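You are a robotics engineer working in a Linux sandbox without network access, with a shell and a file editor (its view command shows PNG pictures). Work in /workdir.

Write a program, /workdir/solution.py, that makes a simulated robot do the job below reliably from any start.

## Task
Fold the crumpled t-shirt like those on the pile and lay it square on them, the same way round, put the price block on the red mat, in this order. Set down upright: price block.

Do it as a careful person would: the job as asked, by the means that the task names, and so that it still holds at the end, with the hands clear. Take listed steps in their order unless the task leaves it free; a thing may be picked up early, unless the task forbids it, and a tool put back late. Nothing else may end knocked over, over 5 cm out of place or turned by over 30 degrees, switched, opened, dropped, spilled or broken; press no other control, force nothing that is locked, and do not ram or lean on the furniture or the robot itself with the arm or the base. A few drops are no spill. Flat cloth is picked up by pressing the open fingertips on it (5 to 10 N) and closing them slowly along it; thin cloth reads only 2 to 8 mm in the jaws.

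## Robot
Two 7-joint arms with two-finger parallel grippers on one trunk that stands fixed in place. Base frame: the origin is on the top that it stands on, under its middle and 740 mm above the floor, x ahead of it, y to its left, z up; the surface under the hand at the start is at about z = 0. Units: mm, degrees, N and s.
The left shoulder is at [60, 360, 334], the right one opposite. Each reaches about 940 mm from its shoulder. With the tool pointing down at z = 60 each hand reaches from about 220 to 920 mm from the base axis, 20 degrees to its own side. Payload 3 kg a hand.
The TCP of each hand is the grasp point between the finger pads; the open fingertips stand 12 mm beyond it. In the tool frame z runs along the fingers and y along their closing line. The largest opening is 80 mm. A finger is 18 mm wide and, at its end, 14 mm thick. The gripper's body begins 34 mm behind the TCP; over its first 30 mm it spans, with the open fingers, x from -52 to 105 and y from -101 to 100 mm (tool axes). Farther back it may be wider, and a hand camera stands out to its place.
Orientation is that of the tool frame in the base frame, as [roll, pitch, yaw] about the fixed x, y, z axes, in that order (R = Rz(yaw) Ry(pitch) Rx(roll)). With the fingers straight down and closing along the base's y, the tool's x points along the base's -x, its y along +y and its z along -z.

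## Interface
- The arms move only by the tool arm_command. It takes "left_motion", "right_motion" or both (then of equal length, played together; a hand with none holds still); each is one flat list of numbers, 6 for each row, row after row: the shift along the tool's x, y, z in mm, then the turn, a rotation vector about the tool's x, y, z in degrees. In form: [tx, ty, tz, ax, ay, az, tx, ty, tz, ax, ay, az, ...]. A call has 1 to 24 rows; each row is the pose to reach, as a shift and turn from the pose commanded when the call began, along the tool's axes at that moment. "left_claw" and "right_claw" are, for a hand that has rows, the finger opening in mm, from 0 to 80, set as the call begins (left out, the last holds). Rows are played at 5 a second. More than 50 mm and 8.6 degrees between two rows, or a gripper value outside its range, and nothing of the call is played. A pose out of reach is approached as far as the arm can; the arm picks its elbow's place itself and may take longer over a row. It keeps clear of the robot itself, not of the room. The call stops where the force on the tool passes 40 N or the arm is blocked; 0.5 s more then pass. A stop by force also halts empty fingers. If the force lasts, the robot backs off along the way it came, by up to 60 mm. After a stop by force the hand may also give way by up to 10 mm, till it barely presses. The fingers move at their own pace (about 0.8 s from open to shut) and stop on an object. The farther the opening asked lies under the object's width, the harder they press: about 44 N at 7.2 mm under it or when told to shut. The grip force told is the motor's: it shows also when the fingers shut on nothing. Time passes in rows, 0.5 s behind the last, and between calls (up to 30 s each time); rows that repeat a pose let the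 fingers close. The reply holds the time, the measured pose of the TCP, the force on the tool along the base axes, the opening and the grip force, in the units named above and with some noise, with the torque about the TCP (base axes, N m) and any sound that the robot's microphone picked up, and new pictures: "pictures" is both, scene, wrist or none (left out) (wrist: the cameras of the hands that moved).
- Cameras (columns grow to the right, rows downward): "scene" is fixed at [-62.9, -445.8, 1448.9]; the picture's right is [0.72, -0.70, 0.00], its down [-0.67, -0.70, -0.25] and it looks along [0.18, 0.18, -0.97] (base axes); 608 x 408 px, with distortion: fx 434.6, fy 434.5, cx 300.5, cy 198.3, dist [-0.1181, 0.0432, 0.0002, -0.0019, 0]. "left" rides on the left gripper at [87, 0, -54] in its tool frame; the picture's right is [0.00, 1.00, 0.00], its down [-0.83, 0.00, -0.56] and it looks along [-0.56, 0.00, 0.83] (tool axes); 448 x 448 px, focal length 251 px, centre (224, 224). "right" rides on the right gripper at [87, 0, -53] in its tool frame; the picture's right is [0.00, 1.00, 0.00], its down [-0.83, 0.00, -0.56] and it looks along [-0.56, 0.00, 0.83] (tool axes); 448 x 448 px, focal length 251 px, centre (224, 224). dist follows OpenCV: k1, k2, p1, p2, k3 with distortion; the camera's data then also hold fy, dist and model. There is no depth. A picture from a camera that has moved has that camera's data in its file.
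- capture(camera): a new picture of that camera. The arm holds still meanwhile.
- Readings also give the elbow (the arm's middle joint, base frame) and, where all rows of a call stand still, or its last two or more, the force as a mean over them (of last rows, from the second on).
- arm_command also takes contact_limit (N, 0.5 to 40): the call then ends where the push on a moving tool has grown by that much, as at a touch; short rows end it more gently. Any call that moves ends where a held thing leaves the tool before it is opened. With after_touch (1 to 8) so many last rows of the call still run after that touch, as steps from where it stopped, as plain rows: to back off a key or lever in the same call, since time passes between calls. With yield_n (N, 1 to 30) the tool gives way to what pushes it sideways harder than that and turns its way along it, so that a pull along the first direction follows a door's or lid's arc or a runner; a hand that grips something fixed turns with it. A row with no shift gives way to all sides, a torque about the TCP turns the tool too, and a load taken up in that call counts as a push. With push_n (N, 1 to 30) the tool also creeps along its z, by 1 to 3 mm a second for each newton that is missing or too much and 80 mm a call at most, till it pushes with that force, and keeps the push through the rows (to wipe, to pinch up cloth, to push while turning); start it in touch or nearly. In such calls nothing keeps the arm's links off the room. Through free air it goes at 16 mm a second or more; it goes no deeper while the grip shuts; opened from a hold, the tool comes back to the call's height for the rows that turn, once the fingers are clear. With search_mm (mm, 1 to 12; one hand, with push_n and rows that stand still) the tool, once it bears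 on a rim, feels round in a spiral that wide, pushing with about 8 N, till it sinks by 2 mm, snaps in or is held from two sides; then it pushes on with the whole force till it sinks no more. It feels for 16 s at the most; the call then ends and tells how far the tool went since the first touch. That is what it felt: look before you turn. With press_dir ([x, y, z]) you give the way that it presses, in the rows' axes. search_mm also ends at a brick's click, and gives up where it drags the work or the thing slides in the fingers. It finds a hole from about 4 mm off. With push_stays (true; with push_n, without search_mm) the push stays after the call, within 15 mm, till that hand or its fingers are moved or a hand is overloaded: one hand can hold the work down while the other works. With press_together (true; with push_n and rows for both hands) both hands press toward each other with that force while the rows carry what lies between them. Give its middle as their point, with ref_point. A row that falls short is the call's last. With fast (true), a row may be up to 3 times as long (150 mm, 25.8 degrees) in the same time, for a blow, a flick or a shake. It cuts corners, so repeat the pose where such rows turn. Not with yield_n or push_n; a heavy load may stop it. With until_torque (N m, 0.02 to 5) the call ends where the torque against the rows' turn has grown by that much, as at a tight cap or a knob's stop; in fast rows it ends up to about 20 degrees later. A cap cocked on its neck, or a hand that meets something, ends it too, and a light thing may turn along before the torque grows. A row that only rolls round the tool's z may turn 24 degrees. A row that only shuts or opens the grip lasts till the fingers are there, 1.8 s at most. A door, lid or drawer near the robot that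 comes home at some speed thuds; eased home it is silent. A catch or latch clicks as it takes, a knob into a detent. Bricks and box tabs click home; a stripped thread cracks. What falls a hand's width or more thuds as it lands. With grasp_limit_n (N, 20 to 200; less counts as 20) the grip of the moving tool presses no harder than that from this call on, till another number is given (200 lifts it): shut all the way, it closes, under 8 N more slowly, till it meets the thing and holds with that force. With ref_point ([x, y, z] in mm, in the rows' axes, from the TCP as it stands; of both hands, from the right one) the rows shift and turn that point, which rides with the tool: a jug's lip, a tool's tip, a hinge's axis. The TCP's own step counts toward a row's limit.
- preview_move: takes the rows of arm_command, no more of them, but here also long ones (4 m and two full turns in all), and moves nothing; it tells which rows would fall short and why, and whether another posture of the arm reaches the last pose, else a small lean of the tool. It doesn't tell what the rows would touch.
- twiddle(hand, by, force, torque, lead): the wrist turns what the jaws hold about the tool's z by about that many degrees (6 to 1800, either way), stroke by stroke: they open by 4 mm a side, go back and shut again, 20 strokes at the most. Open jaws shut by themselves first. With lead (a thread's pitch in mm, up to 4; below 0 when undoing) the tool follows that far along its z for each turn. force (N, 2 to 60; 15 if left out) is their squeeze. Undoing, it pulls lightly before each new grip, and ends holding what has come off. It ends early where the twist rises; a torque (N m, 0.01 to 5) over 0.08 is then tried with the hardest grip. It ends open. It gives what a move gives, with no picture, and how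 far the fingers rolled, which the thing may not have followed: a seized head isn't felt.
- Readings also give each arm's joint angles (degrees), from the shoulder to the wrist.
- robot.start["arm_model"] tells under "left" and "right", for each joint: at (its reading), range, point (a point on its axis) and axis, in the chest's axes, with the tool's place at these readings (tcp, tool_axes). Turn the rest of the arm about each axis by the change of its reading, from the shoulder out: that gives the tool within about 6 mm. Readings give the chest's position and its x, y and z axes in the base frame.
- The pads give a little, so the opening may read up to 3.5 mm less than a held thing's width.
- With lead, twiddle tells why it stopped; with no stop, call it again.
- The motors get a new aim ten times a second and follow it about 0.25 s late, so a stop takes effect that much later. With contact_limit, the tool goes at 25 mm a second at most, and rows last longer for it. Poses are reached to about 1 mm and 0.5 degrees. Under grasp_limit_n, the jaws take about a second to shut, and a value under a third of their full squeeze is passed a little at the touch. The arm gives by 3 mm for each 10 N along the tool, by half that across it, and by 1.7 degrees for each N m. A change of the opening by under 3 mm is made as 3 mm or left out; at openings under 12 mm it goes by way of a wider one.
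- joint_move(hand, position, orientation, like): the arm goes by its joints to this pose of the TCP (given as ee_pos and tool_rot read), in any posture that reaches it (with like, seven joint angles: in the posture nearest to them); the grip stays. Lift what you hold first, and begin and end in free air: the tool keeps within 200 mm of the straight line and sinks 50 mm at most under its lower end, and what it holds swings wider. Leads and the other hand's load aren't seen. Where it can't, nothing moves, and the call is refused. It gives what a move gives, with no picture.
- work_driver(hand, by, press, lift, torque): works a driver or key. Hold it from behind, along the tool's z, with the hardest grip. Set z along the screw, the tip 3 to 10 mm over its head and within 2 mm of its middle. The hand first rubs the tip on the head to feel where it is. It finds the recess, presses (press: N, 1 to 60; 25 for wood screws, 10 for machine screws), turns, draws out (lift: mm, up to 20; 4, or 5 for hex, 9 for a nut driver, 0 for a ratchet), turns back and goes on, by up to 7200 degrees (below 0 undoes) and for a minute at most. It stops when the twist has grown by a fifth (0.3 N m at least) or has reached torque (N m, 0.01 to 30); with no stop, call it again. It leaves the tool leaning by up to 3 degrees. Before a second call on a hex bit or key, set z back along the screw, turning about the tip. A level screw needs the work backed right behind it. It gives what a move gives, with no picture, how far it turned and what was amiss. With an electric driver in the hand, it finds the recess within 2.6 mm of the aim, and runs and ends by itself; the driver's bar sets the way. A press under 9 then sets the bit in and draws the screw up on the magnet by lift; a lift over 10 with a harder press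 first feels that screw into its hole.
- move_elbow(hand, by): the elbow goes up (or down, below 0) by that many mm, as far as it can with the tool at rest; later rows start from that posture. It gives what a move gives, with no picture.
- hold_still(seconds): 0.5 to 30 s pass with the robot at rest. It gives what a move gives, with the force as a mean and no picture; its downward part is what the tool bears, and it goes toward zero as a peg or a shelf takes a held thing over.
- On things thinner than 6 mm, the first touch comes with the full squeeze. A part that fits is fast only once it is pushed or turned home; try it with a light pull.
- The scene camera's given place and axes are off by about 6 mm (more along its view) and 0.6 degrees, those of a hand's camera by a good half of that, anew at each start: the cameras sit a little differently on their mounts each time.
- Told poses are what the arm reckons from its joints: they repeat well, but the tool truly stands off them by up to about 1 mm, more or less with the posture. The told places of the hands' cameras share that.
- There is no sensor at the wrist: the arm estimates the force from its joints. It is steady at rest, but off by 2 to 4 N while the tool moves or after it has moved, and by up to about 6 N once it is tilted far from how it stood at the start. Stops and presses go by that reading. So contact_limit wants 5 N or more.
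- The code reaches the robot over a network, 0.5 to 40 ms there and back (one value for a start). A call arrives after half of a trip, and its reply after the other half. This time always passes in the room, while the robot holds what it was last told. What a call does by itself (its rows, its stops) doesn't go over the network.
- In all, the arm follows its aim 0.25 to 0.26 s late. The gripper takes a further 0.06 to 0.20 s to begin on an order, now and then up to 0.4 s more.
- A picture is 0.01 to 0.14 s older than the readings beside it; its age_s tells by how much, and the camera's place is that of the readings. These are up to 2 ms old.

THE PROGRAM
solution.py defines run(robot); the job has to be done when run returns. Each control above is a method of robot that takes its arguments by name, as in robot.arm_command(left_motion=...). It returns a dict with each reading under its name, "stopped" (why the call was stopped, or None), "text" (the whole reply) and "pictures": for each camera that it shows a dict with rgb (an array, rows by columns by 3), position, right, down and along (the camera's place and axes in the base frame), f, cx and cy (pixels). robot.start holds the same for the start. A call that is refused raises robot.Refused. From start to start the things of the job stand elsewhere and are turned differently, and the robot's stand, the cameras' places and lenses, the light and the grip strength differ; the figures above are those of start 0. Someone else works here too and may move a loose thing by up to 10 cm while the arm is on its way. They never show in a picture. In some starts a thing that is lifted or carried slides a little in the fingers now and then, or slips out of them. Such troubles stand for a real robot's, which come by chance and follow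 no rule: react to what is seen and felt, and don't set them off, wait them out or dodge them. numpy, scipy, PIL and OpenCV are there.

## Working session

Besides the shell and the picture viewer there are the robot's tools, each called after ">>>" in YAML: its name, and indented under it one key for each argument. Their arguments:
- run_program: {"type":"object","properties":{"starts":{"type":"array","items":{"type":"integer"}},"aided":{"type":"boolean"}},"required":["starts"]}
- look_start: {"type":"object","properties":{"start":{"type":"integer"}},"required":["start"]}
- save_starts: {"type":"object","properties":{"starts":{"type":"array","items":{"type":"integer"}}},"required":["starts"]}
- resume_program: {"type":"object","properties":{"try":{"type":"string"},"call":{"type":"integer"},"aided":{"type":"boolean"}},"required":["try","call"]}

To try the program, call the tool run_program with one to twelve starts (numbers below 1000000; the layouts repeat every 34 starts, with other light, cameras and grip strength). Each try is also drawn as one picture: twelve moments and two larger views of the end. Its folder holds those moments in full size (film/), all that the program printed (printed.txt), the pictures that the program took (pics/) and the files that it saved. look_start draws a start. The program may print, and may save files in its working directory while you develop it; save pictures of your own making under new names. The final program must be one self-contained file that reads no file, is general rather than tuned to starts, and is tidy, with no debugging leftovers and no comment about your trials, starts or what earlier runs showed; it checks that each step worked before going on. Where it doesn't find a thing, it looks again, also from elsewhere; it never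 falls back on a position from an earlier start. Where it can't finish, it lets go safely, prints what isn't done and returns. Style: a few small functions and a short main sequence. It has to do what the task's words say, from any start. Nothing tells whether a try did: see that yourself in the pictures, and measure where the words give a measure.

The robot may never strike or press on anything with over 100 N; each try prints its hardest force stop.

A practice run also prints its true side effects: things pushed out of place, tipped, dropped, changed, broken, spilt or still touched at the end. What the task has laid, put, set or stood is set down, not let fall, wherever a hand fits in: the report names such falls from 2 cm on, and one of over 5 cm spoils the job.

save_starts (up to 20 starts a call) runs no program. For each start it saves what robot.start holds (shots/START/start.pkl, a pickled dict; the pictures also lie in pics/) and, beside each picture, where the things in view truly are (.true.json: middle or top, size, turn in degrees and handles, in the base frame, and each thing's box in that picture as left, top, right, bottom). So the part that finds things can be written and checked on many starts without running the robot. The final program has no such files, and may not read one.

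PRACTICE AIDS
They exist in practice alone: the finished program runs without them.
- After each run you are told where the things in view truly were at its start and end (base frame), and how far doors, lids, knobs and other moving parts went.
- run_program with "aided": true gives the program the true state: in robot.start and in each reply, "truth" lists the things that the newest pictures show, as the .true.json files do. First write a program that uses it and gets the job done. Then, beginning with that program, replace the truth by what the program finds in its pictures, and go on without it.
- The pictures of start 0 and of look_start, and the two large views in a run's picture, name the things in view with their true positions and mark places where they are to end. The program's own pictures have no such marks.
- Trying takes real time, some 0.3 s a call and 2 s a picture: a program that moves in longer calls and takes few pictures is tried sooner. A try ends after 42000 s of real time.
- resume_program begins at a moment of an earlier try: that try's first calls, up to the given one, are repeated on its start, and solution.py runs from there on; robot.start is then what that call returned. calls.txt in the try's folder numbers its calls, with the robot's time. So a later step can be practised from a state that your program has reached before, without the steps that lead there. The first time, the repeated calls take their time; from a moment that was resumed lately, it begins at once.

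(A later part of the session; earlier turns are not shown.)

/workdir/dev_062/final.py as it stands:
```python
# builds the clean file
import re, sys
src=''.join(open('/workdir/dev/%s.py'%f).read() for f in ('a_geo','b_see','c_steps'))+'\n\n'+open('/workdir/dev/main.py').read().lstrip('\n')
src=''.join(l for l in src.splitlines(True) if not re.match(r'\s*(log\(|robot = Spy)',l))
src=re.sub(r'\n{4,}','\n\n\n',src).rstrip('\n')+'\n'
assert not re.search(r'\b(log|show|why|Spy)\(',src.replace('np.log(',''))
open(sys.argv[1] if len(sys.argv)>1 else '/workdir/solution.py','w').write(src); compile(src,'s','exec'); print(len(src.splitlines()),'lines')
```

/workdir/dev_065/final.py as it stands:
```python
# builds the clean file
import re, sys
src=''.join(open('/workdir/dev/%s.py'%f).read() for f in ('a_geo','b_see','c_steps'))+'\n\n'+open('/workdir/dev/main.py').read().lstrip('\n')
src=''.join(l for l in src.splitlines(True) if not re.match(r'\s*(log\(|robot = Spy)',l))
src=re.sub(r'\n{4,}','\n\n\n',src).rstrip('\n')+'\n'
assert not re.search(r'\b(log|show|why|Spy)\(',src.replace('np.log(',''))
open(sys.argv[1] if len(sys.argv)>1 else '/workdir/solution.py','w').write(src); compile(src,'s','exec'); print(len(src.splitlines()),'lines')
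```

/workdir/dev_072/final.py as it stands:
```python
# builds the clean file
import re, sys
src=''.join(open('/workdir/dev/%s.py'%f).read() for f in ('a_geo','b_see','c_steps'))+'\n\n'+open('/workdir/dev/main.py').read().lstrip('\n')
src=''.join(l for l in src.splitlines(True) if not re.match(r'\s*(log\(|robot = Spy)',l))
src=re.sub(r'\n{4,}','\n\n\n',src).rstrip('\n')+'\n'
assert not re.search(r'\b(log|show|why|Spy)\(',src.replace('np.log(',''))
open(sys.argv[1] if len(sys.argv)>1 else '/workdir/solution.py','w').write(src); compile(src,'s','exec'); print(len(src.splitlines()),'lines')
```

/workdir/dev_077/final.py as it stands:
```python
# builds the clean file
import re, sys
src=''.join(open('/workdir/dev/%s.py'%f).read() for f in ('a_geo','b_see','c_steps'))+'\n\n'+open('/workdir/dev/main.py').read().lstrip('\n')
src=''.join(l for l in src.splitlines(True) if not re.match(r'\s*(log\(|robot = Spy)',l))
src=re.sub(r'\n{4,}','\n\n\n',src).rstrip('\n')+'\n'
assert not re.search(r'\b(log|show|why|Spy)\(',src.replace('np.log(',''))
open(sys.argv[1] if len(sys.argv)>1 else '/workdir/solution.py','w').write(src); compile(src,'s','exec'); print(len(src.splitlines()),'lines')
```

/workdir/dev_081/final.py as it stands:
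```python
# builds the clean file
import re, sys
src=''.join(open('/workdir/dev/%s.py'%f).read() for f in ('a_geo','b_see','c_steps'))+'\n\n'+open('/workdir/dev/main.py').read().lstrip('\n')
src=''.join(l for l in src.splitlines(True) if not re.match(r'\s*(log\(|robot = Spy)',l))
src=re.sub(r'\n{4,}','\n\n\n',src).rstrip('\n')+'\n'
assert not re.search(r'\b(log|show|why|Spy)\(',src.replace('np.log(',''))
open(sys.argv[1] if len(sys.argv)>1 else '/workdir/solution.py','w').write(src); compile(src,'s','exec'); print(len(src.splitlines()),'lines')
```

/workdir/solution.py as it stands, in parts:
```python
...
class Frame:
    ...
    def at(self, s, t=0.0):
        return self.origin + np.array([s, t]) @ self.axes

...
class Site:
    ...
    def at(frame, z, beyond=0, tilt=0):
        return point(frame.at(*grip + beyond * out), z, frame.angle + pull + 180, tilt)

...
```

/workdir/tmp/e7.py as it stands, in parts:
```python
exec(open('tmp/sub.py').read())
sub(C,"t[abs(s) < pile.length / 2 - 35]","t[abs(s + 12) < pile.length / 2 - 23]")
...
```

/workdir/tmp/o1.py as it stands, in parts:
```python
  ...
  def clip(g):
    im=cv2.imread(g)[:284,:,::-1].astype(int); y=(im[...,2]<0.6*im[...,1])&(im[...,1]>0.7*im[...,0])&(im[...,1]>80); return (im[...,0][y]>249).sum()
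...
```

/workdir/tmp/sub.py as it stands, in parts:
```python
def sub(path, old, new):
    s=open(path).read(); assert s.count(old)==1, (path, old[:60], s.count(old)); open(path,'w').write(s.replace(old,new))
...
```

```bash
cd /workdir && sed -n 420,730p dev/c_steps.py; cat dev/main.py
```

```text
    """Slide the strip back between the pole and an arm's foot, till its collar end is on the table; fold in what stands out there."""
    points = slide_shirt(arms, site, hem_of(site, points, 220)[0], Frame((max(site.front + 3 - STRIP, 8), GAP), 0))
    hem, half = hem_of(site, points, 170)[0], site.pile.width / 2 - 7
    for side in (1, -1):
        if not side_is_in(site, points, hem, side, side * half):
            points = until(side_is_in, fold_side, arms, site, points, hem, side, side * half)
    return points


def hem_drift(arms, site, hem):
    """How far the strip's hem, as the hands above it see it, has come to lie off this frame."""
    plan = Plan(arms.shots(), hem.origin, 170, z=12)
    st = hem.of(plan.xy[ndimage.binary_opening(plan.cloth()) & (site.pile.gap(plan.xy) > 25)])
    with suppress(Failed):
        s = np.mean([edge(st, 1, t, -1, 25) for t in (-55, 55)])
        left, right = (edge(st, 0, s + 25, side) for side in (1, -1))
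        log('drift', round(s), round((left + right) / 2), 'w', round(left - right))
        if abs(left - right - site.pile.width) < 40:
            return np.clip([s, (left + right) / 2], -60, 60) @ hem.axes
    return np.zeros(2)


def fold_half(arms, site, points):
    """Fold the collar end over, so that the shoulders come to lie on the hem. A hem too near the robot is first drawn away from it."""
    hem = hem_frame(points, site.bench.angle, 300)[0]
    draw = max(0, min(np.interp(abs(hem.origin[1]), (160, 200), (216, 245)), site.front - 195) - hem.origin[0])
    st, inward, tracks = hem.of(points), hem.angle + 180, []
    left, right = (edge(st, 0, st[:, 0].max() - 56, side) for side in (1, -1))
    for half in max((left - right) / 2 - 15, 72) * np.array([1, -1]):
        t = (left + right) / 2 + half
        top = edge(st, 1, t, 1)
        flap = max(38, hem.at(top, t)[0] + 26 - site.front)
        grip, start, end = hem.at(top - flap, t), hem.at(top - flap + draw, t), hem.at(flap - 23 + draw, 1.04 * half)
        log('strip', show(hem), st[:, 0].max().round(), round(top), round(flap), round(t), 'w', round(left - right))
        lifted = [point(grip, 24, inward)] + [point(xy, 40, inward) for xy in (grip, start) if draw]
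        tracks.append([point(grip - 25 * way(inward), 21, inward, 3), *lifted, *turn_over(start, end, inward, (92, 135, 133, 103, 68, 34)),
                       point(end + (2 * flap - 44) * way(inward), 42, inward, 22)])
    last = lead(arms, ways_along(tracks, site.pile, steady=12), inward, 50, left_over=3)
    lay_down(arms, last, hem_drift(arms, site, Frame(hem.at(draw), hem.angle)), 12)


def is_halved(site, points):
    return box(points)[1] < 1.3 * site.pile.length


def fold_shirt(arms, site, points):
    """Fold both sides of the flat shirt in and then fold it in half."""
    points = fold_sides(arms, site, points)
    if hem_of(site, points, 220)[0].at(STRIP)[0] > site.front + 10:
        points = draw_back(arms, site, points)
    site.shirt = until(is_halved, fold_half, arms, site, points).mean(axis=0)


# ---------------------------------------------------------------- stacking

def sliding(site, packet, stage):
    """How much the folded shirt runs into on its clearest way along the table to `stage`, and its frames on that way."""
    options = []
    for aside in product((0, -130, 130), repeat=2):
        frames = route(packet, stage, (packet.origin + stage.origin) / 2 + aside)
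        options.append((site.clash(frames[1:], packet.size, True) + 0.01 * norm(aside), frames))
    return min(options, key=first)


def staging(site, packet, far_side=False):
    """Where to lay the folded shirt, turned like the pile, for one straight pull onto it; and how ill that goes.

    The pull is best by a corner of the fold, and fair by a side. The open collar end must not lead.
    """
    pile, size, options = site.pile, packet.size, []
    for pull in np.arange(-177.5, 180, 5):
        stage = Frame(pile.at(*-way(pull) * ((size / abs(way(pull))).min() + 105)), pile.angle)
        faults = site.clash(route(stage, pile)[:-1], size) + (0 if far_side else sliding(site, packet, stage)[0])
        cost = 3 * faults + np.interp(pull, PULLS, HARM)
        options.append((cost + cramp([pile.at(*rim_grip(packet, pull, 10))], 185), stage))
    log('stage', far_side, *[(round(c), show(f)) for c, f in [min(options, key=first)]])
    return min(options, key=first)


def crossing(site, packet):
    """How to tow the folded shirt over the pile to its far side: the frames at both ends, the bend between them and the leading side.

    The way leads near the pile's middle, since a drag on its rim would turn the pile.
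    """
    pile, size, options = site.pile, packet.size, []
    xs = range(270, 380, 15), range(220, 420, 20), (-60, 0, 60, 120)
    for *ahead, before, beyond, pull in product(*xs, (350, 420), (270, 320), (139, -152)):
        start, bend, end = np.c_[ahead, pile.origin[1] + np.sign(pile.origin[1]) * np.array([-before, -110, beyond])]
        start, end = Frame(start, heading(bend - start) - pull), Frame(end, heading(end - bend) - pull)
        frames = route(start, end, bend, 14)
        turns = abs(wrap(start.angle - packet.angle)) + 2 * abs(wrap(end.angle - pile.angle)) + abs(wrap(end.angle - start.angle))
        faults = site.clash(frames, size) + site.clash([start, end], size, True)
        lever = min(norm(frame.origin - pile.origin) for frame in frames)
        options.append((3 * faults + 0.2 * turns + 0.5 * max(lever, 70), start, end, bend, pull))
    log('cross', *[(round(c), show(a), show(b), d.round(), p) for c, a, b, d, p in [min(options, key=first)]])
    return min(options, key=first)[1:]


def slide(arms, site, packet, stage):
    """Press the open fingertips on the leading part of the folded shirt and slide it along the table."""
    frames = sliding(site, packet, stage)[1]
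    ahead = np.clip(packet.of(stage.origin) / 4, -45, 45)
    ways = [ways_along([[point(f.at(*ahead * share), max(packet.top + 4, 30), f.angle + closing) for f in frames]], site.pile, len(frames))
            for closing, share in ((0, (0.5, 1.2)), (90, (1, 0.5)))]
    press_along(arms, ways[0] + ways[1])


def slide_to(arms, site, packet, stage):
    """Slide the folded shirt until it lies at `stage`, and return it as it then lies."""
    for _ in range(3):
        if abs(wrap(packet.angle - stage.angle)) < 7 and norm(packet.origin - stage.origin) < 25:
            break
        site.shirt = stage.origin
        slide(arms, site, packet, stage)
        packet = measure_packet(arms, site)
    return packet


def tucked(arms, site, packet):
    """Push back a sleeve that peeps out at a side of the folded shirt, and return the shirt as it then lies."""
    st = packet.of(packet.points)
    for side in (1, -1):
        reaches = {s: edge(st, 0, s, side, 4) for s in range(-60, 49, 6)}
        s, flank = max(reaches, key=lambda s: side * reaches[s]), np.median(list(reaches.values()))
        log('peep', side, s, round(side * (reaches[s] - flank)))
        if side * (reaches[s] - flank) > 8:
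            track = [point(packet.at(s, t + side * by), 28, packet.angle) for t, by in ((reaches[s], 22), (flank, -12), (flank, 20))]
            with suppress(Failed):
                stations = arms.start_on(ways_along([track], site.pile, len(track), most=35))
                low = [raised({hand: pressing(pose, 10) for hand, pose in station.items()}, 8) for station in stations]
                arms.move([raised(low[0], 35), raised(low[0], 12), *low, raised(low[-1], 60)], 15, claw=10)
            arms.let_go()
            return measure_packet(arms, site)
    return packet


def rim_grip(packet, pull, inside):
    """The place so far inside the folded shirt's rim by which a pull in this direction does not turn it."""
    drag = np.interp(pull, PULLS, DRAG) * way(pull + 90)
    return drag + way(pull) * ((packet.size / 2 - inside - drag * np.sign(way(pull))) / abs(way(pull))).min()


def held_high(station):
    """The station raised so far that the body of the leaning gripper does not press on the cloth."""
    pose, = station.values()
    return raised(station, max(0, -8 - rotation(pose).apply(BODY)[:, 2].min()))


def pushed(arms, pile, side):
    """The pile's middle as the towing hand sees it; the shirt that climbs it may have pushed it toward this side."""
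    plan = Plan(arms.shots(arms.shut()), pile.origin, 200, z=0.65 * pile.top)
    s, t = pile.of(plan.xy[ndimage.binary_opening(plan.seen & (plan.saturation < 0.3))]).T
    bare = side * t[abs(s + 12) < pile.length / 2 - 23] - pile.width / 2
    bare = np.sort(bare[bare > -10])
    log('pushed', len(bare), bare[8:9].round())
    return pile.at(0, side * np.clip(bare[8], 0, 32) if len(bare) > 50 else 0)


def tow(arms, site, packet, goal, pull, bend=None):
    """Pinch the folded shirt's rim on the side `pull`, lift that and tow the shirt to `goal`, over the pile or onto it.

    It goes slowly, or it would take the pile along.
    """
    pile, by_side, out = site.pile, abs(pull) < 123, way(pull)
    rim = rim_grip(packet, pull, 0)
    bite = np.interp(abs(pull), (93, 102), (54, 44)) if by_side else 32     # deeper at a side, to catch all the layers
    bite += np.clip(norm(packet.of(packet.points) - rim, axis=1).min() - 4, 0, 14)      # and where the cloth falls short of the rim
    grip = rim_grip(packet, pull, bite)
    width = min(norm(rim - grip) + 18, max(66, bite + 22), 80)

    def at(frame, z, beyond=0, tilt=0):
        return point(frame.at(*grip + beyond * out), z, frame.angle + pull + 180, tilt)

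    log('draw', round(wrap(pull)), grip.round(), round(width))
    track, top = [at(packet, 22, width / 2, 6), at(packet, 40), at(packet, pile.top + 70, 25)], pile.top
    _, *frames, goal = route(packet, goal, bend, round(norm(goal.origin - packet.origin) / 85) + 1)
    for frame in frames:
        if pile.gap(frame.at(*grip)) > 30 and norm(frame.origin - goal.origin) < norm(pile.origin - goal.origin):
            top = 0
        track.append(at(frame, top + 78))
    aim = Frame(goal.at(*out * (5 if by_side else 0)), goal.angle)
    wipe = max(10, 28 - cramp([aim.at(*grip + 28 * out)], 140))
    track += [at(aim, top + 62, -29), at(aim, top + 52, -6), at(aim, top + 35, 8), at(aim, top + 37, wipe)]
    ways = [(effort, stations[:1] + list(map(held_high, stations[1:]))) for effort, stations in ways_along([track], pile, steady=12)]
    last = lead(arms, ways, track[0][3], width, left_over=3, thick=5.5 if by_side else 3, step=14)
    site.shirt = goal.origin
    if top and abs(pull) < 145:
        pile.origin = pushed(arms, pile, np.sign(pull))
        site.shirt = landing(pile, packet).origin
    lay_down(arms, last, site.shirt - goal.origin, 18)


def landing(pile, packet):
    """Where to aim on the pile: a little off an arm's foot that is near."""
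    shift = min(product(range(-12, 13, 2), repeat=2),
                key=lambda shift: cramp(pile.at(*shift) + RIM * packet.size @ pile.axes, 106) + 0.5 * norm(shift))
    log('landing', np.array(shift))
    return Frame(pile.at(*shift), pile.angle)


def stack(arms, site):
    """Line the folded shirt up beside the pile and tow it up onto it, from the far side if the near one has no room."""
    measure_pile(arms, site)
    packet = tucked(arms, site, measure_packet(arms, site))
    (cost, stage), (far_cost, _) = (staging(site, packet, far_side) for far_side in (False, True))
    if cost > far_cost + 65 and abs(site.pile.origin[1]) > max(350, abs(packet.origin[1])):
        start, end, bend, pull = crossing(site, packet)
        tow(arms, site, slide_to(arms, site, packet, start), end, pull, bend)
        measure_pile(arms, site)
        packet = measure_packet(arms, site)
        stage = staging(site, packet, True)[1]
    packet = tucked(arms, site, slide_to(arms, site, packet, stage))
    pull = wrap(heading(site.pile.origin - packet.origin) - site.pile.angle)
    tow(arms, site, packet, landing(site.pile, packet), pull)


def lies_square(arms, site):
    """Whether the shirt, which is what stands higher than the pile did, lies square on it."""
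    pile = site.pile
    whole = measure_folded(arms, pile.origin)
    if whole.top < pile.top + 10:
        raise Failed('the shirt is not on the pile')
    shirt = whole.plan.nearest(whole.plan.cloth() & (whole.plan.heights(110) > whole.top - 17), pile.origin, 15000)
    low, high = np.percentile(pile.of(whole.plan.xy[shirt]), [1, 99], axis=0)
    log('square', low.round(), high.round())
    beyond = np.maximum(-low, high) - pile.size / 2
    return bool(abs(low + high).max() / 2 < 22 and beyond.max() < 25 and (whole.size - pile.size).max() < 35)


# ---------------------------------------------------------------- the block

def find(arms, site, colour, size, place=None):
    """A frame along the thing of this colour and size, seen from right above. It is first looked for at `place`."""
    for attempt in range(4):
        places = [place]
        if place is None or attempt:
            plan = survey(arms, attempt)
            places = [plan.xy[blob].mean(axis=0) for blob in site.sighted(plan, colour, size)[:2]]
        for place in places:
            for _ in range(3):
                plan = Plan(overhead(arms, place, 240, sides=[0]), place, 170, cell=1, z=size[2])
                found = [box(plan.xy[blob]) for blob in site.sighted(plan, colour, size)]
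                log('  find', size, place.round(), [(show(f), round(a), round(b)) for f, a, b in found])
                if not found:
                    break
                frame, length, width = min(found, key=lambda one: norm(np.subtract(one[1:], size[:2])))
                if norm(frame.origin - place) < 25 and abs(np.subtract((length, width), size[:2])).max() < 14:
                    return frame
                place = frame.origin
    raise Failed('the %s is not in sight' % ('block' if size == BLOCK else 'mat'))


def body_gap(poses, pile):
    """How far the gripper's body stays from the pile with the folded shirt on it."""
    places = poses[:, None, :3] + BODY @ rotation(poses).as_matrix().transpose(0, 2, 1)
    return np.hypot(np.maximum(pile.gap(places[..., :2]), 0), np.maximum(places[..., 2] - pile.top - 25, 0)).min()


def block_ways(site, block, mat):
    """Ways to take the block and set it on the mat, the easiest first. The hand leans alike all along, so it stays upright."""
    hand, options = nearer(mat.origin), []
    for quarter, lean, turn, shift in product(range(4), (0, 12, 22, 30, 38, 46), range(0, 360, 15), (-14, 0, 14)):
        take, put = (np.r_[xy, z, wrist_turn(hand, xy, yaw)] for xy, z, yaw in (
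            (block.origin, 21, block.angle + 90 * quarter), (mat.at(shift), 21 + MAT[2], mat.angle + turn)))
        carry = np.vstack([take, np.linspace(take, put, 7) + [0, 0, 34, 0], put])
        poses = np.c_[carry, -lean * way(carry[:, 3]).T]
        cost = (3 * strain({hand: poses}) + 5 * max(0, 22 - body_gap(poses, site.pile)) + 0.015 * lean ** 2
                + 25 * (quarter % 2) + 0.4 * abs(shift) + 0.08 * abs(put[3] - take[3]) + 40 * abs(way(turn + 90 * quarter)[1]))
        options.append((cost, poses))
    return [(cost, [{hand: pose} for pose in (backed(poses[0], 80), *poses, backed(poses[-1], 60))])
            for cost, poses in sorted(options, key=first)[:12:3]]


def move_block(arms, site):
    """Take the block, carry it clear of the mat's edge, set it down on the mat and see that it stands there."""
    mat, block = find(arms, site, RED, MAT), find(arms, site, WOOD, BLOCK, *site.blocks)
    hover, take, *carry, put, away = arms.start_on(block_ways(site, block, mat))
    hand, = take
    arms.move([hover], claw=80)
    plan = Plan(arms.shots([hand]), block.origin, 70, cell=1, z=BLOCK[2] * 0.7)
    seen = plan.xy[plan.nearest(plan.colour(*WOOD), block.origin, 900)].mean(axis=0)
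    log('hover', block.of(seen).round())
    if norm(seen - block.origin) > 16:
        raise Failed('the block has been moved')
    arms.move([take], 20, contact_limit=15)
    arms.jaws([hand], 0, grasp_limit_n=30)
    if arms.opening(hand) < BLOCK[1] - 8:
        raise Failed('the block is not in the jaws')
    arms.move(carry, 25)
    arms.play(divided([carry[-1], put], 4) + [put], contact_limit=20)
    check_hold(arms, [hand])
    arms.jaws([hand], 80)
    arms.move([away, over(put, 130)], 30)
    offset = mat.of(find(arms, site, WOOD, BLOCK, mat.origin).origin)
    log('on mat', offset.round())
    if abs(offset[0]) > 26 or abs(offset[1]) > 18:
        raise Failed('the block does not stand on the mat')


def retried(arms, step, *args, tries=4):
    """Do a step; where it fails, let go and begin it anew."""
    for left in reversed(range(tries)):
        try:
            return step(arms, *args)
        except Failed as failure:
            log('FAILED', step.__name__, failure)
            if not left:
                raise
            arms.let_go()


def run(robot):
    robot = Spy(robot)
    arms = Arms(robot)
    to_do = ['fold the shirt', 'lay it square on the pile', 'put the price block on the red mat']
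    try:
        arms.draw_in()
        site = Site(arms)
        fold_shirt(arms, site, spread_shirt(arms, site))
        del to_do[0]
        retried(arms, stack, site)
        square = lies_square(arms, site)
        to_do = to_do[square:]
        retried(arms, move_block, site, tries=8)
        print('Done.' if square else 'Not done: the shirt lies on the pile, but not quite square.')
    except (Failed, robot.Refused) as failure:
        print('Stopped, because %s. Not done: %s.' % (failure, '; '.join(to_do)))
        with suppress(Failed, robot.Refused):
            arms.let_go()
    with suppress(Failed, robot.Refused):
        arms.travel({})
```

```bash
cd /workdir && cat tmp/end.py; cat tmp/pk4.py; ls runs | tail -15
```

```text
# end.py RUN.. : without a log: the packet before its last pull and the stack, collar down, with the pile as it was before
exec(open('tmp/t1.py').read().split("if __name__")[0]); exec(open('dev/c_steps.py').read()); log=lambda *a:None
S=312
def upright(P,f,z,half=165,size=S):
    pl=Plan(P,f.origin,half*1.42,cell=1.0,z=z); im=np.clip(pl.rgb*255,0,255).astype(np.uint8)[::-1,::-1,::-1].copy()
    q=np.array([px(pl,p) for p in [f.at(-half,-half),f.at(-half,half),f.at(half,-half)]],np.float32)
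    return cv2.warpAffine(im,cv2.getAffineTransform(q,np.float32([(0,0),(size,0),(0,size)])),(size,size))
def meas(P,c,beside=None):
    fo=lambda pl: pl.nearest(pl.cloth()&(beside.gap(pl.xy)>10 if beside else True),c,15000)
    pl=Plan(P,c,230,z=40); top=np.median(pl.heights(110)[fo(pl)]); pl=Plan(P,c,230,z=top-8); return Folded(pl,fo(pl),top)
def aim(P):
    c=np.mean([p['position'][:2]+p['along'][:2]*(p['position'][2]-40)/-p['along'][2] for p in P],0); d=np.mean([p['along'][:2] for p in P],0); return c-40*d/norm(d)
ims=[]
for d in [d for r in sys.argv[1:] for d in sorted(glob.glob(f'runs/{r}*'))]:
    fs=sorted(f for f in glob.glob(d+'/pics/*.png') if '/000_' not in f); Z=[json.load(open(f[:-4]+'.json'))['position'][2] for f in fs]
    pairs=[]; i=0
    while i<len(fs)-1:
        if fs[i][-9:]==fs[i+1][-9:] and 385<Z[i]<425 and 385<Z[i+1]<425: pairs.append([load(f) for f in fs[i:i+2]]); i+=1
        i+=1
    mo={h:mount_error(load(d+'/pics/000_%s.png'%h)) for h in HANDS}
    try:
        pile=meas(pairs[0],aim(pairs[0]))
        for P in pairs[1:-1]:
            if norm(aim(P)-pile.origin)<110: pile=meas(P,pile.origin)
        pk=meas(pairs[-2],aim(pairs[-2]),pile); whole=meas(pairs[-1],pile.origin)
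    except Exception as e: print(d,'--',repr(e)); continue
    im=upright(pairs[-2],pk,pk.top-8); cv2.putText(im,'%s L%d %dx%d'%(d[5:].replace('_start',' '),int(d.split('start')[1])%34,pk.length,pk.width),(4,14),0,.45,(255,255,255),1); ims.append(im)
    im=upright(pairs[-1],pile,whole.top-8); k=S/330
    for e,c in ((0,(0,0,255)),(25,(255,0,0))): cv2.rectangle(im,(int(S/2-(94.5+e)*k),int(S/2-(114.5+e)*k)),(int(S/2+(94.5+e)*k),int(S/2+(114.5+e)*k)),c,1)
    sh=whole.plan.nearest(whole.plan.cloth()&(whole.plan.heights(110)>whole.top-17),pile.origin,15000); lo,hi=np.percentile(pile.of(whole.plan.xy[sh]),[.3,99.7],axis=0)
    off=np.r_[lo+[114.5,94.5],hi-[114.5,94.5]].round().astype(int)
    cv2.putText(im,'edges %s top %d'%(off.tolist(),whole.top),(4,14),0,.45,(255,255,255),1); ims.append(im); print(d[5:],'whole %dx%d'%(whole.length,whole.width),'edges',off,open(d+'/printed.txt').read().strip()[:60])
sheet(ims,1900)
# pk4.py RUN..: without a log: pull, pushed estimate and where the shirt came to lie
exec(open('tmp/end.py').read().split("ims=[]")[0])
ims=[]
for d in [d for r in sys.argv[1:] for d in sorted(glob.glob(f'runs/{r}*'))]:
    fs=sorted(f for f in glob.glob(d+'/pics/*.png') if '/000_' not in f); Z=[json.load(open(f[:-4]+'.json'))['position'][2] for f in fs]
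    mo={h:mount_error(load(d+'/pics/000_%s.png'%h)) for h in HANDS}
    def ld(f):
        p=load(f); p['position']=p['position']+mo['left' if 'left' in f else 'right']@np.array([p['right'],p['down'],p['along']]); return p
    pairs=[]; i=0; idx=[]
    while i<len(fs)-1:
        if fs[i][-9:]==fs[i+1][-9:] and 385<Z[i]<425 and 385<Z[i+1]<425: pairs.append([ld(f) for f in fs[i:i+2]]); idx.append(i); i+=1
        i+=1
    try:
        pile=meas(pairs[0],aim(pairs[0]))
        for P in pairs[1:-1]:
            if norm(aim(P)-pile.origin)<110: pile=meas(P,pile.origin)
        pk=meas(pairs[-2],aim(pairs[-2]),pile); whole=meas(pairs[-1],pile.origin)
    except Exception as e: continue
    pull=wrap(heading(pile.origin-pk.origin)-pile.angle); est=None
    if idx[-1]-idx[-2]==3:
        p=ld(fs[idx[-1]-1])
        class A: shots=lambda s,h:[p]; shut=lambda s:0
        est=round(pile.of(pushed(A(),pile,np.sign(pull)))[1]); pl=Plan([p],pile.origin,200,z=.65*pile.top); im=show(pl,pl.seen&(pl.saturation<.3),1.5)
        cv2.polylines(im,[np.array([px(pl,pile.at(*(pile.size/2*q)),1.5) for q in ((1,1),(1,-1),(-1,-1),(-1,1))])],True,(0,0,255)); cv2.putText(im,d[-3:]+' %d'%est,(4,14),0,.45,(255,255,255),1); ims.append(im)
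    sh=whole.plan.nearest(whole.plan.cloth()&(whole.plan.heights(110)>whole.top-17),pile.origin,15000); st=pile.of(whole.plan.xy[sh]); lo,hi=np.percentile(st,[.3,99.7],axis=0)
    print(d[5:],'L%d'%(int(d.split('start')[1])%34),'pull %d'%pull,'pushed',est,'mid',((lo+hi)/2).round(),'turn %.0f'%((box(st)[0].angle+45)%90-45),'size',(hi-lo).round(),'pk',pk.size.round(),'%.0f'%wrap(pk.angle-pile.angle))
if ims: sheet(ims,1900)
082_start359
082_start360
082_start361
083_start362
083_start363
083_start364
083_start365
083_start366
083_start367
083_start368
083_start369
083_start370
083_start371
083_start372
083_start373
```

```bash
cd /workdir && timeout 550 python3 tmp/pk4.py 082 083 2>&1 | tail -30
```

```text
082_start352 L12 pull -102 pushed 0 mid [ 4. -5.] turn -4 size [209. 203.] pk [219. 202.] -0
082_start353 L13 pull -148 pushed None mid [-1. -0.] turn -1 size [213. 192.] pk [220. 196.] -1
082_start354 L14 pull -106 pushed -4 mid [  2. -18.] turn -2 size [209. 198.] pk [220. 193.] 1
082_start355 L15 pull -147 pushed None mid [-1. -4.] turn -4 size [218. 203.] pk [225. 197.] -1
082_start356 L16 pull -137 pushed 0 mid [ 0. -4.] turn -0 size [207. 197.] pk [225. 194.] -1
082_start357 L17 pull 153 pushed None mid [ 4. -3.] turn -1 size [208. 192.] pk [217. 197.] 1
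082_start358 L18 pull -167 pushed None mid [  4. -13.] turn -7 size [223. 200.] pk [225. 191.] 2
082_start359 L19 pull -107 pushed -2 mid [  6. -11.] turn -0 size [205. 190.] pk [223. 187.] 1
082_start361 L21 pull 131 pushed 0 mid [-2. -5.] turn -2 size [209. 202.] pk [229. 201.] -1
083_start362 L22 pull -102 pushed -22 mid [ -2. -19.] turn -2 size [212. 206.] pk [223. 198.] 0
083_start363 L23 pull -82 pushed -9 mid [ -1. -10.] turn 1 size [214. 187.] pk [226. 187.] 1
083_start364 L24 pull 96 pushed None mid [ 4. -9.] turn 2 size [223. 196.] pk [234. 191.] 84
083_start365 L25 pull -106 pushed 0 mid [-2. -4.] turn 1 size [214. 189.] pk [223. 191.] 1
083_start366 L26 pull -152 pushed None mid [-1. -4.] turn 6 size [216. 191.] pk [226. 188.] -1
083_start368 L28 pull 152 pushed None mid [ 1. -2.] turn -3 size [212. 189.] pk [221. 195.] 5
083_start369 L29 pull -152 pushed None mid [-1.  1.] turn 1 size [215. 190.] pk [220. 190.] 1
083_start370 L30 pull -141 pushed 0 mid [2. 6.] turn 4 size [214. 189.] pk [220. 188.] 1
083_start371 L31 pull 111 pushed 16 mid [ 1. 15.] turn 0 size [210. 204.] pk [230. 210.] 2
083_start372 L32 pull -92 pushed -10 mid [ 1. -2.] turn -5 size [203. 208.] pk [203. 203.] 0
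083_start373 L33 pull -86 pushed -18 mid [ -8. -14.] turn 4 size [211. 193.] pk [222. 192.] -2
```

```bash
cd /workdir && ls runs/083_start362 runs/083_start362/film; ls runs/083_start362/pics | tail -12; cat runs/083_start362/printed.txt
```

```text
runs/083_start362:
calls.txt
film
film.png
pics
printed.txt
solution.py

runs/083_start362/film:
00_0s.png
01_20s.png
02_45s.png
03_66s.png
04_81s.png
05_102s.png
06_130s.png
07_154s.png
08_188s.png
09_223s.png
10_280s.png
11_324s.png
197_left.json
197_left.png
198_right.json
198_right.png
202_right.json
202_right.png
204_right.json
204_right.png
208_right.json
208_right.png
217_right.json
217_right.png
Done.
```

View /workdir/runs/083_start362/film.png

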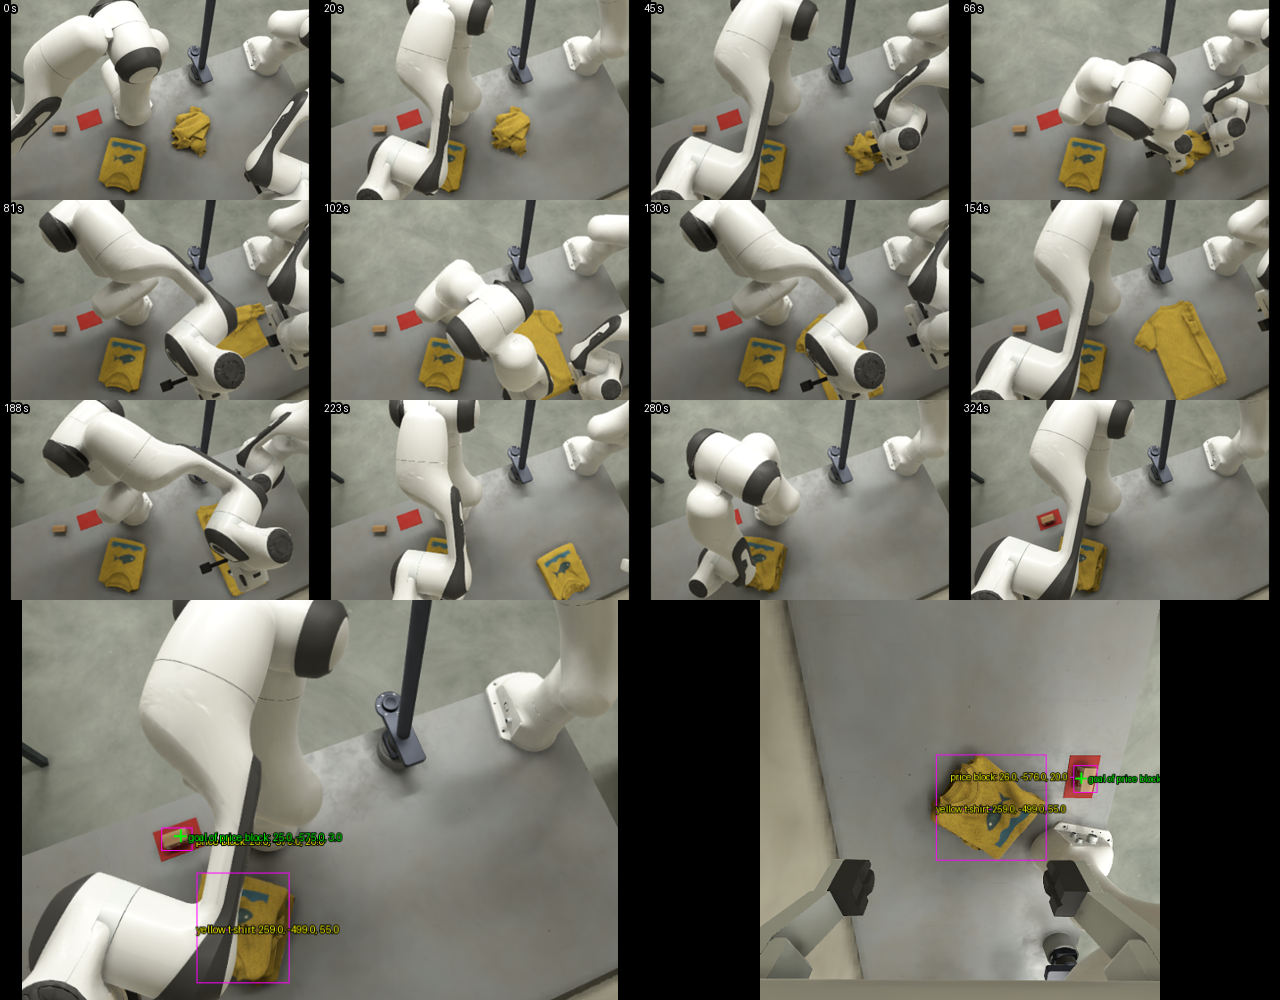

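```bash
cd /workdir && cp -r dev dev_083 && python3 - <<'E'
exec(open('tmp/sub.py').read())
sub(C,"side * np.clip(bare[8], 0, 32) if len(bare) > 50 else 0)","0.75 * side * np.clip(bare[8], 0, 32) if len(bare) > 50 else 0)")
sub(C,"goal.at(*out * (5 if by_side else 0))","goal.at(*out * (2 if by_side else 0))")
E
python3 dev/final.py && python3 tmp/chk.py; diff solution.py tmp/final_083.py; cp solution.py tmp/final_084.py
```

```text
1261 lines
long open_out 28
long tow 30
unused def run
1262 lines; over 130: 24 over 140: []
1094c1094
<     return pile.at(0, 0.75 * side * np.clip(bare[8], 0, 32) if len(bare) > 50 else 0)
---
>     return pile.at(0, side * np.clip(bare[8], 0, 32) if len(bare) > 50 else 0)
1118c1118
<     aim = Frame(goal.at(*out * (2 if by_side else 0)), goal.angle)
---
>     aim = Frame(goal.at(*out * (5 if by_side else 0)), goal.angle)
```

>>> run_program:
  starts: [1020,1021,1022,1023,1024,1025,1026,1027,1028,1029,1030,1031]

```text
start 1020: the program ran to its end; ended at 316 s after 183 calls; force stops 0; side effects: none; picture: runs/084_start1020/film.png
truly, at the start (base frame, mm): yellow t-shirt middle [201.0, -65.0, 28.0], its own corners (two of the hem, then the upper outer ends) [[136.0, -63.0, 2.0], [184.0, -141.0, 2.0], [220.0, -160.0, 1.0], [139.0, 4.0, 1.0]], the middle of its top edge [303.0, -62.0, 2.0], 20% lying open; price block middle [71.0, -716.0, 17.0], turned -60.0 degrees; red mat top [25.0, -575.0, 3.0], turned -90.0 degrees
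truly, at the end (base frame, mm): yellow t-shirt middle [289.0, -496.0, 55.0], its own corners (two of the hem, then the upper outer ends) [[377.0, -452.0, 51.0], [370.0, -510.0, 50.0], [274.0, -531.0, 50.0], [273.0, -431.0, 51.0]], the middle of its top edge [400.0, -497.0, 46.0], 28% lying open; price block middle [25.0, -574.0, 20.0], turned -90.0 degrees; red mat top [25.0, -575.0, 3.0], turned -90.0 degrees
Done.

start 1021: the program ran to its end; ended at 323 s after 182 calls; force stops 0; side effects: none; picture: runs/084_start1021/film.png
truly, at the start (base frame, mm): yellow t-shirt middle [180.0, -62.0, 28.0], its own corners (two of the hem, then the upper outer ends) [[119.0, -39.0, 2.0], [141.0, -129.0, 2.0], [169.0, -158.0, 1.0], [143.0, 23.0, 1.0]], the middle of its top edge [278.0, -90.0, 2.0], 20% lying open; price block middle [25.0, -738.0, 17.0], turned -172.0 degrees; red mat top [25.0, -575.0, 3.0], turned -90.0 degrees
truly, at the end (base frame, mm): yellow t-shirt middle [279.0, -501.0, 53.0], its own corners (two of the hem, then the upper outer ends) [[333.0, -436.0, 51.0], [365.0, -481.0, 53.0], [285.0, -475.0, 46.0], [255.0, -441.0, 51.0]], the middle of its top edge [381.0, -448.0, 43.0], 29% lying open; price block middle [24.0, -573.0, 20.0], turned -90.0 degrees; red mat top [25.0, -575.0, 3.0], turned -90.0 degrees
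Done.

start 1022: the program ran to its end; ended at 454 s after 254 calls; force stops 0; side effects: none; picture: runs/084_start1022/film.png
truly, at the start (base frame, mm): yellow t-shirt middle [143.0, 95.0, 28.0], its own corners (two of the hem, then the upper outer ends) [[208.0, 103.0, 2.0], [148.0, 172.0, 2.0], [109.0, 186.0, 1.0], [215.0, 36.0, 1.0]], the middle of its top edge [43.0, 75.0, 2.0], 21% lying open; price block middle [382.0, 768.0, 17.0], turned 27.0 degrees; red mat top [375.0, 575.0, 3.0], turned 90.0 degrees; folded yellow t-shirt middle [61.0, 572.0, 31.0], turned 77.0 degrees; folded yellow t-shirt middle [51.0, 573.0, 10.0], turned 74.0 degrees
truly, at the end (base frame, mm): yellow t-shirt middle [70.0, 570.0, 54.0], its own corners (two of the hem, then the upper outer ends) [[-21.0, 556.0, 51.0], [1.0, 603.0, 50.0], [81.0, 653.0, 55.0], [68.0, 540.0, 57.0]], the middle of its top edge [-42.0, 584.0, 45.0], 28% lying open; price block middle [382.0, 574.0, 20.0], turned 90.0 degrees; red mat top [375.0, 575.0, 3.0], turned 90.0 degrees
Done.

start 1023: the program ran to its end; ended at 331 s after 183 calls; force stops 0; side effects: none; picture: runs/084_start1023/film.png
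truly, at the start (base frame, mm): yellow t-shirt middle [166.0, -113.0, 28.0], its own corners (two of the hem, then the upper outer ends) [[109.0, -80.0, 2.0], [114.0, -171.0, 2.0], [137.0, -206.0, 1.0], [145.0, -22.0, 1.0]], the middle of its top edge [256.0, -159.0, 2.0], 20% lying open; price block middle [132.0, -719.0, 17.0], turned -151.0 degrees; red mat top [25.0, -575.0, 3.0], turned -90.0 degrees; folded yellow t-shirt middle [318.0, -515.0, 31.0], turned -109.0 degrees
truly, at the end (base frame, mm): yellow t-shirt middle [312.0, -513.0, 54.0], its own corners (two of the hem, then the upper outer ends) [[408.0, -504.0, 54.0], [376.0, -572.0, 51.0], [334.0, -488.0, 47.0], [325.0, -542.0, 52.0]], the middle of its top edge [411.0, -560.0, 43.0], 28% lying open; price block middle [27.0, -576.0, 20.0], turned -90.0 degrees; red mat top [25.0, -575.0, 3.0], turned -90.0 degrees
Done.

start 1024: the program ran to its end; ended at 327 s after 185 calls; force stops 0; side effects: none; picture: runs/084_start1024/film.png
truly, at the start (base frame, mm): yellow t-shirt middle [188.0, -71.0, 28.0], its own corners (two of the hem, then the upper outer ends) [[123.0, -59.0, 2.0], [161.0, -143.0, 2.0], [194.0, -167.0, 1.0], [136.0, 7.0, 1.0]], the middle of its top edge [289.0, -81.0, 2.0], 20% lying open; price block middle [10.0, -755.0, 17.0], turned 105.0 degrees; red mat top [25.0, -575.0, 3.0], turned -90.0 degrees; folded yellow t-shirt middle [250.0, -614.0, 31.0], turned -68.0 degrees; folded yellow t-shirt middle [258.0, -606.0, 10.0], turned -71.0 degrees
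truly, at the end (base frame, mm): yellow t-shirt middle [250.0, -623.0, 53.0], its own corners (two of the hem, then the upper outer ends) [[326.0, -568.0, 51.0], [330.0, -628.0, 50.0], [272.0, -617.0, 46.0], [242.0, -550.0, 51.0]], the middle of its top edge [359.0, -599.0, 45.0], 30% lying open; price block middle [28.0, -575.0, 20.0], turned 60.0 degrees; red mat top [25.0, -575.0, 3.0], turned -90.0 degrees
Done.

start 1025: the program ran to its end; ended at 346 s after 194 calls; force stops 0; side effects: none; picture: runs/084_start1025/film.png
truly, at the start (base frame, mm): yellow t-shirt middle [196.0, 23.0, 28.0], its own corners (two of the hem, then the upper outer ends) [[261.0, 25.0, 2.0], [208.0, 99.0, 2.0], [171.0, 116.0, 1.0], [262.0, -42.0, 1.0]], the middle of its top edge [94.0, 13.0, 2.0], 20% lying open; price block middle [390.0, 743.0, 17.0], turned -70.0 degrees; red mat top [375.0, 575.0, 3.0], turned 90.0 degrees; folded yellow t-shirt middle [158.0, 601.0, 31.0], turned 113.0 degrees; folded yellow t-shirt middle [150.0, 594.0, 10.0], turned 110.0 degrees
truly, at the end (base frame, mm): yellow t-shirt middle [173.0, 601.0, 55.0], its own corners (two of the hem, then the upper outer ends) [[107.0, 527.0, 50.0], [85.0, 606.0, 52.0], [189.0, 603.0, 55.0], [139.0, 614.0, 55.0]], the middle of its top edge [66.0, 568.0, 43.0], 26% lying open; price block middle [375.0, 576.0, 20.0], turned -90.0 degrees; red mat top [375.0, 575.0, 3.0], turned 90.0 degrees
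Done.

start 1026: the program ran to its end; ended at 319 s after 183 calls; force stops 0; side effects: none; picture: runs/084_start1026/film.png
truly, at the start (base frame, mm): yellow t-shirt middle [210.0, -62.0, 28.0], its own corners (two of the hem, then the upper outer ends) [[150.0, -35.0, 2.0], [165.0, -126.0, 2.0], [191.0, -157.0, 1.0], [179.0, 26.0, 1.0]], the middle of its top edge [305.0, -98.0, 2.0], 21% lying open; price block middle [93.0, -698.0, 17.0], turned -29.0 degrees; red mat top [25.0, -575.0, 3.0], turned -90.0 degrees; folded yellow t-shirt middle [248.0, -493.0, 31.0], turned -85.0 degrees; folded yellow t-shirt middle [253.0, -481.0, 10.0], turned -88.0 degrees
truly, at the end (base frame, mm): yellow t-shirt middle [251.0, -501.0, 52.0], its own corners (two of the hem, then the upper outer ends) [[327.0, -455.0, 49.0], [321.0, -522.0, 49.0], [282.0, -467.0, 47.0], [271.0, -511.0, 52.0]], the middle of its top edge [369.0, -506.0, 32.0], 31% lying open; price block middle [26.0, -587.0, 20.0], turned -90.0 degrees; red mat top [25.0, -575.0, 3.0], turned -90.0 degrees
Done.

start 1027: the program ran to its end; ended at 424 s after 233 calls; force stops 0; side effects: none; picture: runs/084_start1027/film.png
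truly, at the start (base frame, mm): yellow t-shirt middle [161.0, 88.0, 28.0], its own corners (two of the hem, then the upper outer ends) [[226.0, 78.0, 2.0], [187.0, 161.0, 2.0], [154.0, 184.0, 1.0], [215.0, 12.0, 1.0]], the middle of its top edge [60.0, 97.0, 2.0], 20% lying open; price block middle [374.0, 684.0, 17.0], turned -89.0 degrees; red mat top [375.0, 575.0, 3.0], turned 90.0 degrees; folded yellow t-shirt middle [145.0, 568.0, 31.0], turned 72.0 degrees; folded yellow t-shirt middle [136.0, 566.0, 10.0], turned 70.0 degrees
truly, at the end (base frame, mm): yellow t-shirt middle [146.0, 567.0, 54.0], its own corners (two of the hem, then the upper outer ends) [[42.0, 576.0, 50.0], [58.0, 629.0, 55.0], [149.0, 551.0, 47.0], [118.0, 480.0, 60.0]], the middle of its top edge [59.0, 607.0, 47.0], 29% lying open; price block middle [376.0, 576.0, 20.0], turned -89.0 degrees; red mat top [375.0, 575.0, 3.0], turned 90.0 degrees
Done.

start 1028: the program ran to its end; ended at 332 s after 182 calls; force stops 0; side effects: none; picture: runs/084_start1028/film.png
truly, at the start (base frame, mm): yellow t-shirt middle [238.0, -102.0, 28.0], its own corners (two of the hem, then the upper outer ends) [[173.0, -90.0, 2.0], [210.0, -174.0, 2.0], [243.0, -198.0, 1.0], [186.0, -24.0, 1.0]], the middle of its top edge [339.0, -113.0, 2.0], 20% lying open; price block middle [-21.0, -793.0, 17.0], turned -71.0 degrees; red mat top [25.0, -575.0, 3.0], turned -90.0 degrees; folded yellow t-shirt middle [279.0, -558.0, 31.0], turned -70.0 degrees; folded yellow t-shirt middle [287.0, -549.0, 10.0], turned -72.0 degrees
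truly, at the end (base frame, mm): yellow t-shirt middle [269.0, -552.0, 54.0], its own corners (two of the hem, then the upper outer ends) [[338.0, -469.0, 55.0], [369.0, -547.0, 51.0], [261.0, -585.0, 47.0], [242.0, -497.0, 53.0]], the middle of its top edge [366.0, -513.0, 51.0], 27% lying open; price block middle [27.0, -575.0, 20.0], turned -90.0 degrees; red mat top [25.0, -575.0, 3.0], turned -90.0 degrees
Done.

start 1029: the program ran to its end; ended at 403 s after 209 calls; force stops 0; side effects: none; picture: runs/084_start1029/film.png
truly, at the start (base frame, mm): yellow t-shirt middle [288.0, -385.0, 28.0], its own corners (two of the hem, then the upper outer ends) [[343.0, -421.0, 2.0], [342.0, -329.0, 2.0], [321.0, -294.0, 1.0], [306.0, -477.0, 1.0]], the middle of its top edge [199.0, -336.0, 2.0], 21% lying open; price block middle [453.0, 296.0, 17.0], turned 5.0 degrees; red mat top [425.0, 125.0, 3.0], turned 90.0 degrees; folded yellow t-shirt middle [229.0, 92.0, 31.0], turned 68.0 degrees
truly, at the end (base frame, mm): yellow t-shirt middle [240.0, 87.0, 56.0], its own corners (two of the hem, then the upper outer ends) [[132.0, 72.0, 49.0], [168.0, 143.0, 56.0], [267.0, 81.0, 46.0], [200.0, -7.0, 50.0]], the middle of its top edge [154.0, 147.0, 51.0], 26% lying open; price block middle [425.0, 125.0, 20.0], turned 90.0 degrees; red mat top [425.0, 125.0, 3.0], turned 90.0 degrees
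Done.

start 1030: the program ran to its end; ended at 416 s after 221 calls; force stops 0; side effects: none; picture: runs/084_start1030/film.png
truly, at the start (base frame, mm): yellow t-shirt middle [282.0, -309.0, 28.0], its own corners (two of the hem, then the upper outer ends) [[341.0, -338.0, 2.0], [328.0, -247.0, 2.0], [303.0, -215.0, 1.0], [310.0, -398.0, 1.0]], the middle of its top edge [188.0, -271.0, 2.0], 21% lying open; price block middle [416.0, 347.0, 17.0], turned -55.0 degrees; red mat top [425.0, 225.0, 3.0], turned 90.0 degrees
truly, at the end (base frame, mm): yellow t-shirt middle [260.0, 143.0, 54.0], its own corners (two of the hem, then the upper outer ends) [[170.0, 137.0, 51.0], [195.0, 187.0, 50.0], [270.0, 149.0, 46.0], [188.0, 50.0, 49.0]], the middle of its top edge [160.0, 181.0, 43.0], 28% lying open; price block middle [426.0, 224.0, 20.0], turned -90.0 degrees; red mat top [425.0, 225.0, 3.0], turned 90.0 degrees
Done.

start 1031: the program ran to its end; ended at 304 s after 174 calls; force stops 0; side effects: none; picture: runs/084_start1031/film.png
truly, at the start (base frame, mm): yellow t-shirt middle [213.0, -135.0, 28.0], its own corners (two of the hem, then the upper outer ends) [[155.0, -106.0, 2.0], [166.0, -197.0, 2.0], [191.0, -229.0, 1.0], [185.0, -46.0, 1.0]], the middle of its top edge [307.0, -174.0, 2.0], 21% lying open; price block middle [44.0, -687.0, 17.0], turned 74.0 degrees; red mat top [25.0, -575.0, 3.0], turned -90.0 degrees; folded yellow t-shirt middle [266.0, -504.0, 31.0], turned -85.0 degrees; folded yellow t-shirt middle [278.0, -497.0, 10.0], turned -88.0 degrees
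truly, at the end (base frame, mm): yellow t-shirt middle [259.0, -499.0, 55.0], its own corners (two of the hem, then the upper outer ends) [[357.0, -430.0, 52.0], [352.0, -536.0, 51.0], [261.0, -521.0, 46.0], [250.0, -415.0, 54.0]], the middle of its top edge [368.0, -487.0, 48.0], 27% lying open; price block middle [24.0, -575.0, 20.0], turned 90.0 degrees; red mat top [25.0, -575.0, 3.0], turned -90.0 degrees
Done.
```

```bash
cd /workdir && timeout 550 python3 tmp/end.py 084 2>&1 | tail -14 && cp tmp/v.jpg tmp/end084.jpg
```

```text
084_start1020 whole 214x196 edges [  7   2 -16   4] Done.
084_start1021 whole 224x203 edges [ 4 -5 -8  6] Done.
084_start1022 whole 225x196 edges [ 4 -6 -8 -3] Done.
084_start1023 whole 220x209 edges [ 14 -10  -9   8] Done.
084_start1024 whole 228x213 edges [  7 -24  -2  -2] Done.
084_start1025 whole 222x192 edges [  5   4 -14   4] Done.
084_start1026 whole 233x212 edges [ 16 -21   5  -2] Done.
084_start1027 whole 222x208 edges [ 13 -11  -1   2] Done.
084_start1028 whole 218x195 edges [ 9  2 -8  8] Done.
084_start1029 whole 215x199 edges [  9  -1 -11   3] Done.
084_start1030 whole 215x207 edges [ 10 -21 -11 -11] Done.
084_start1031 whole 222x192 edges [12  4 -5  4] Done.
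```

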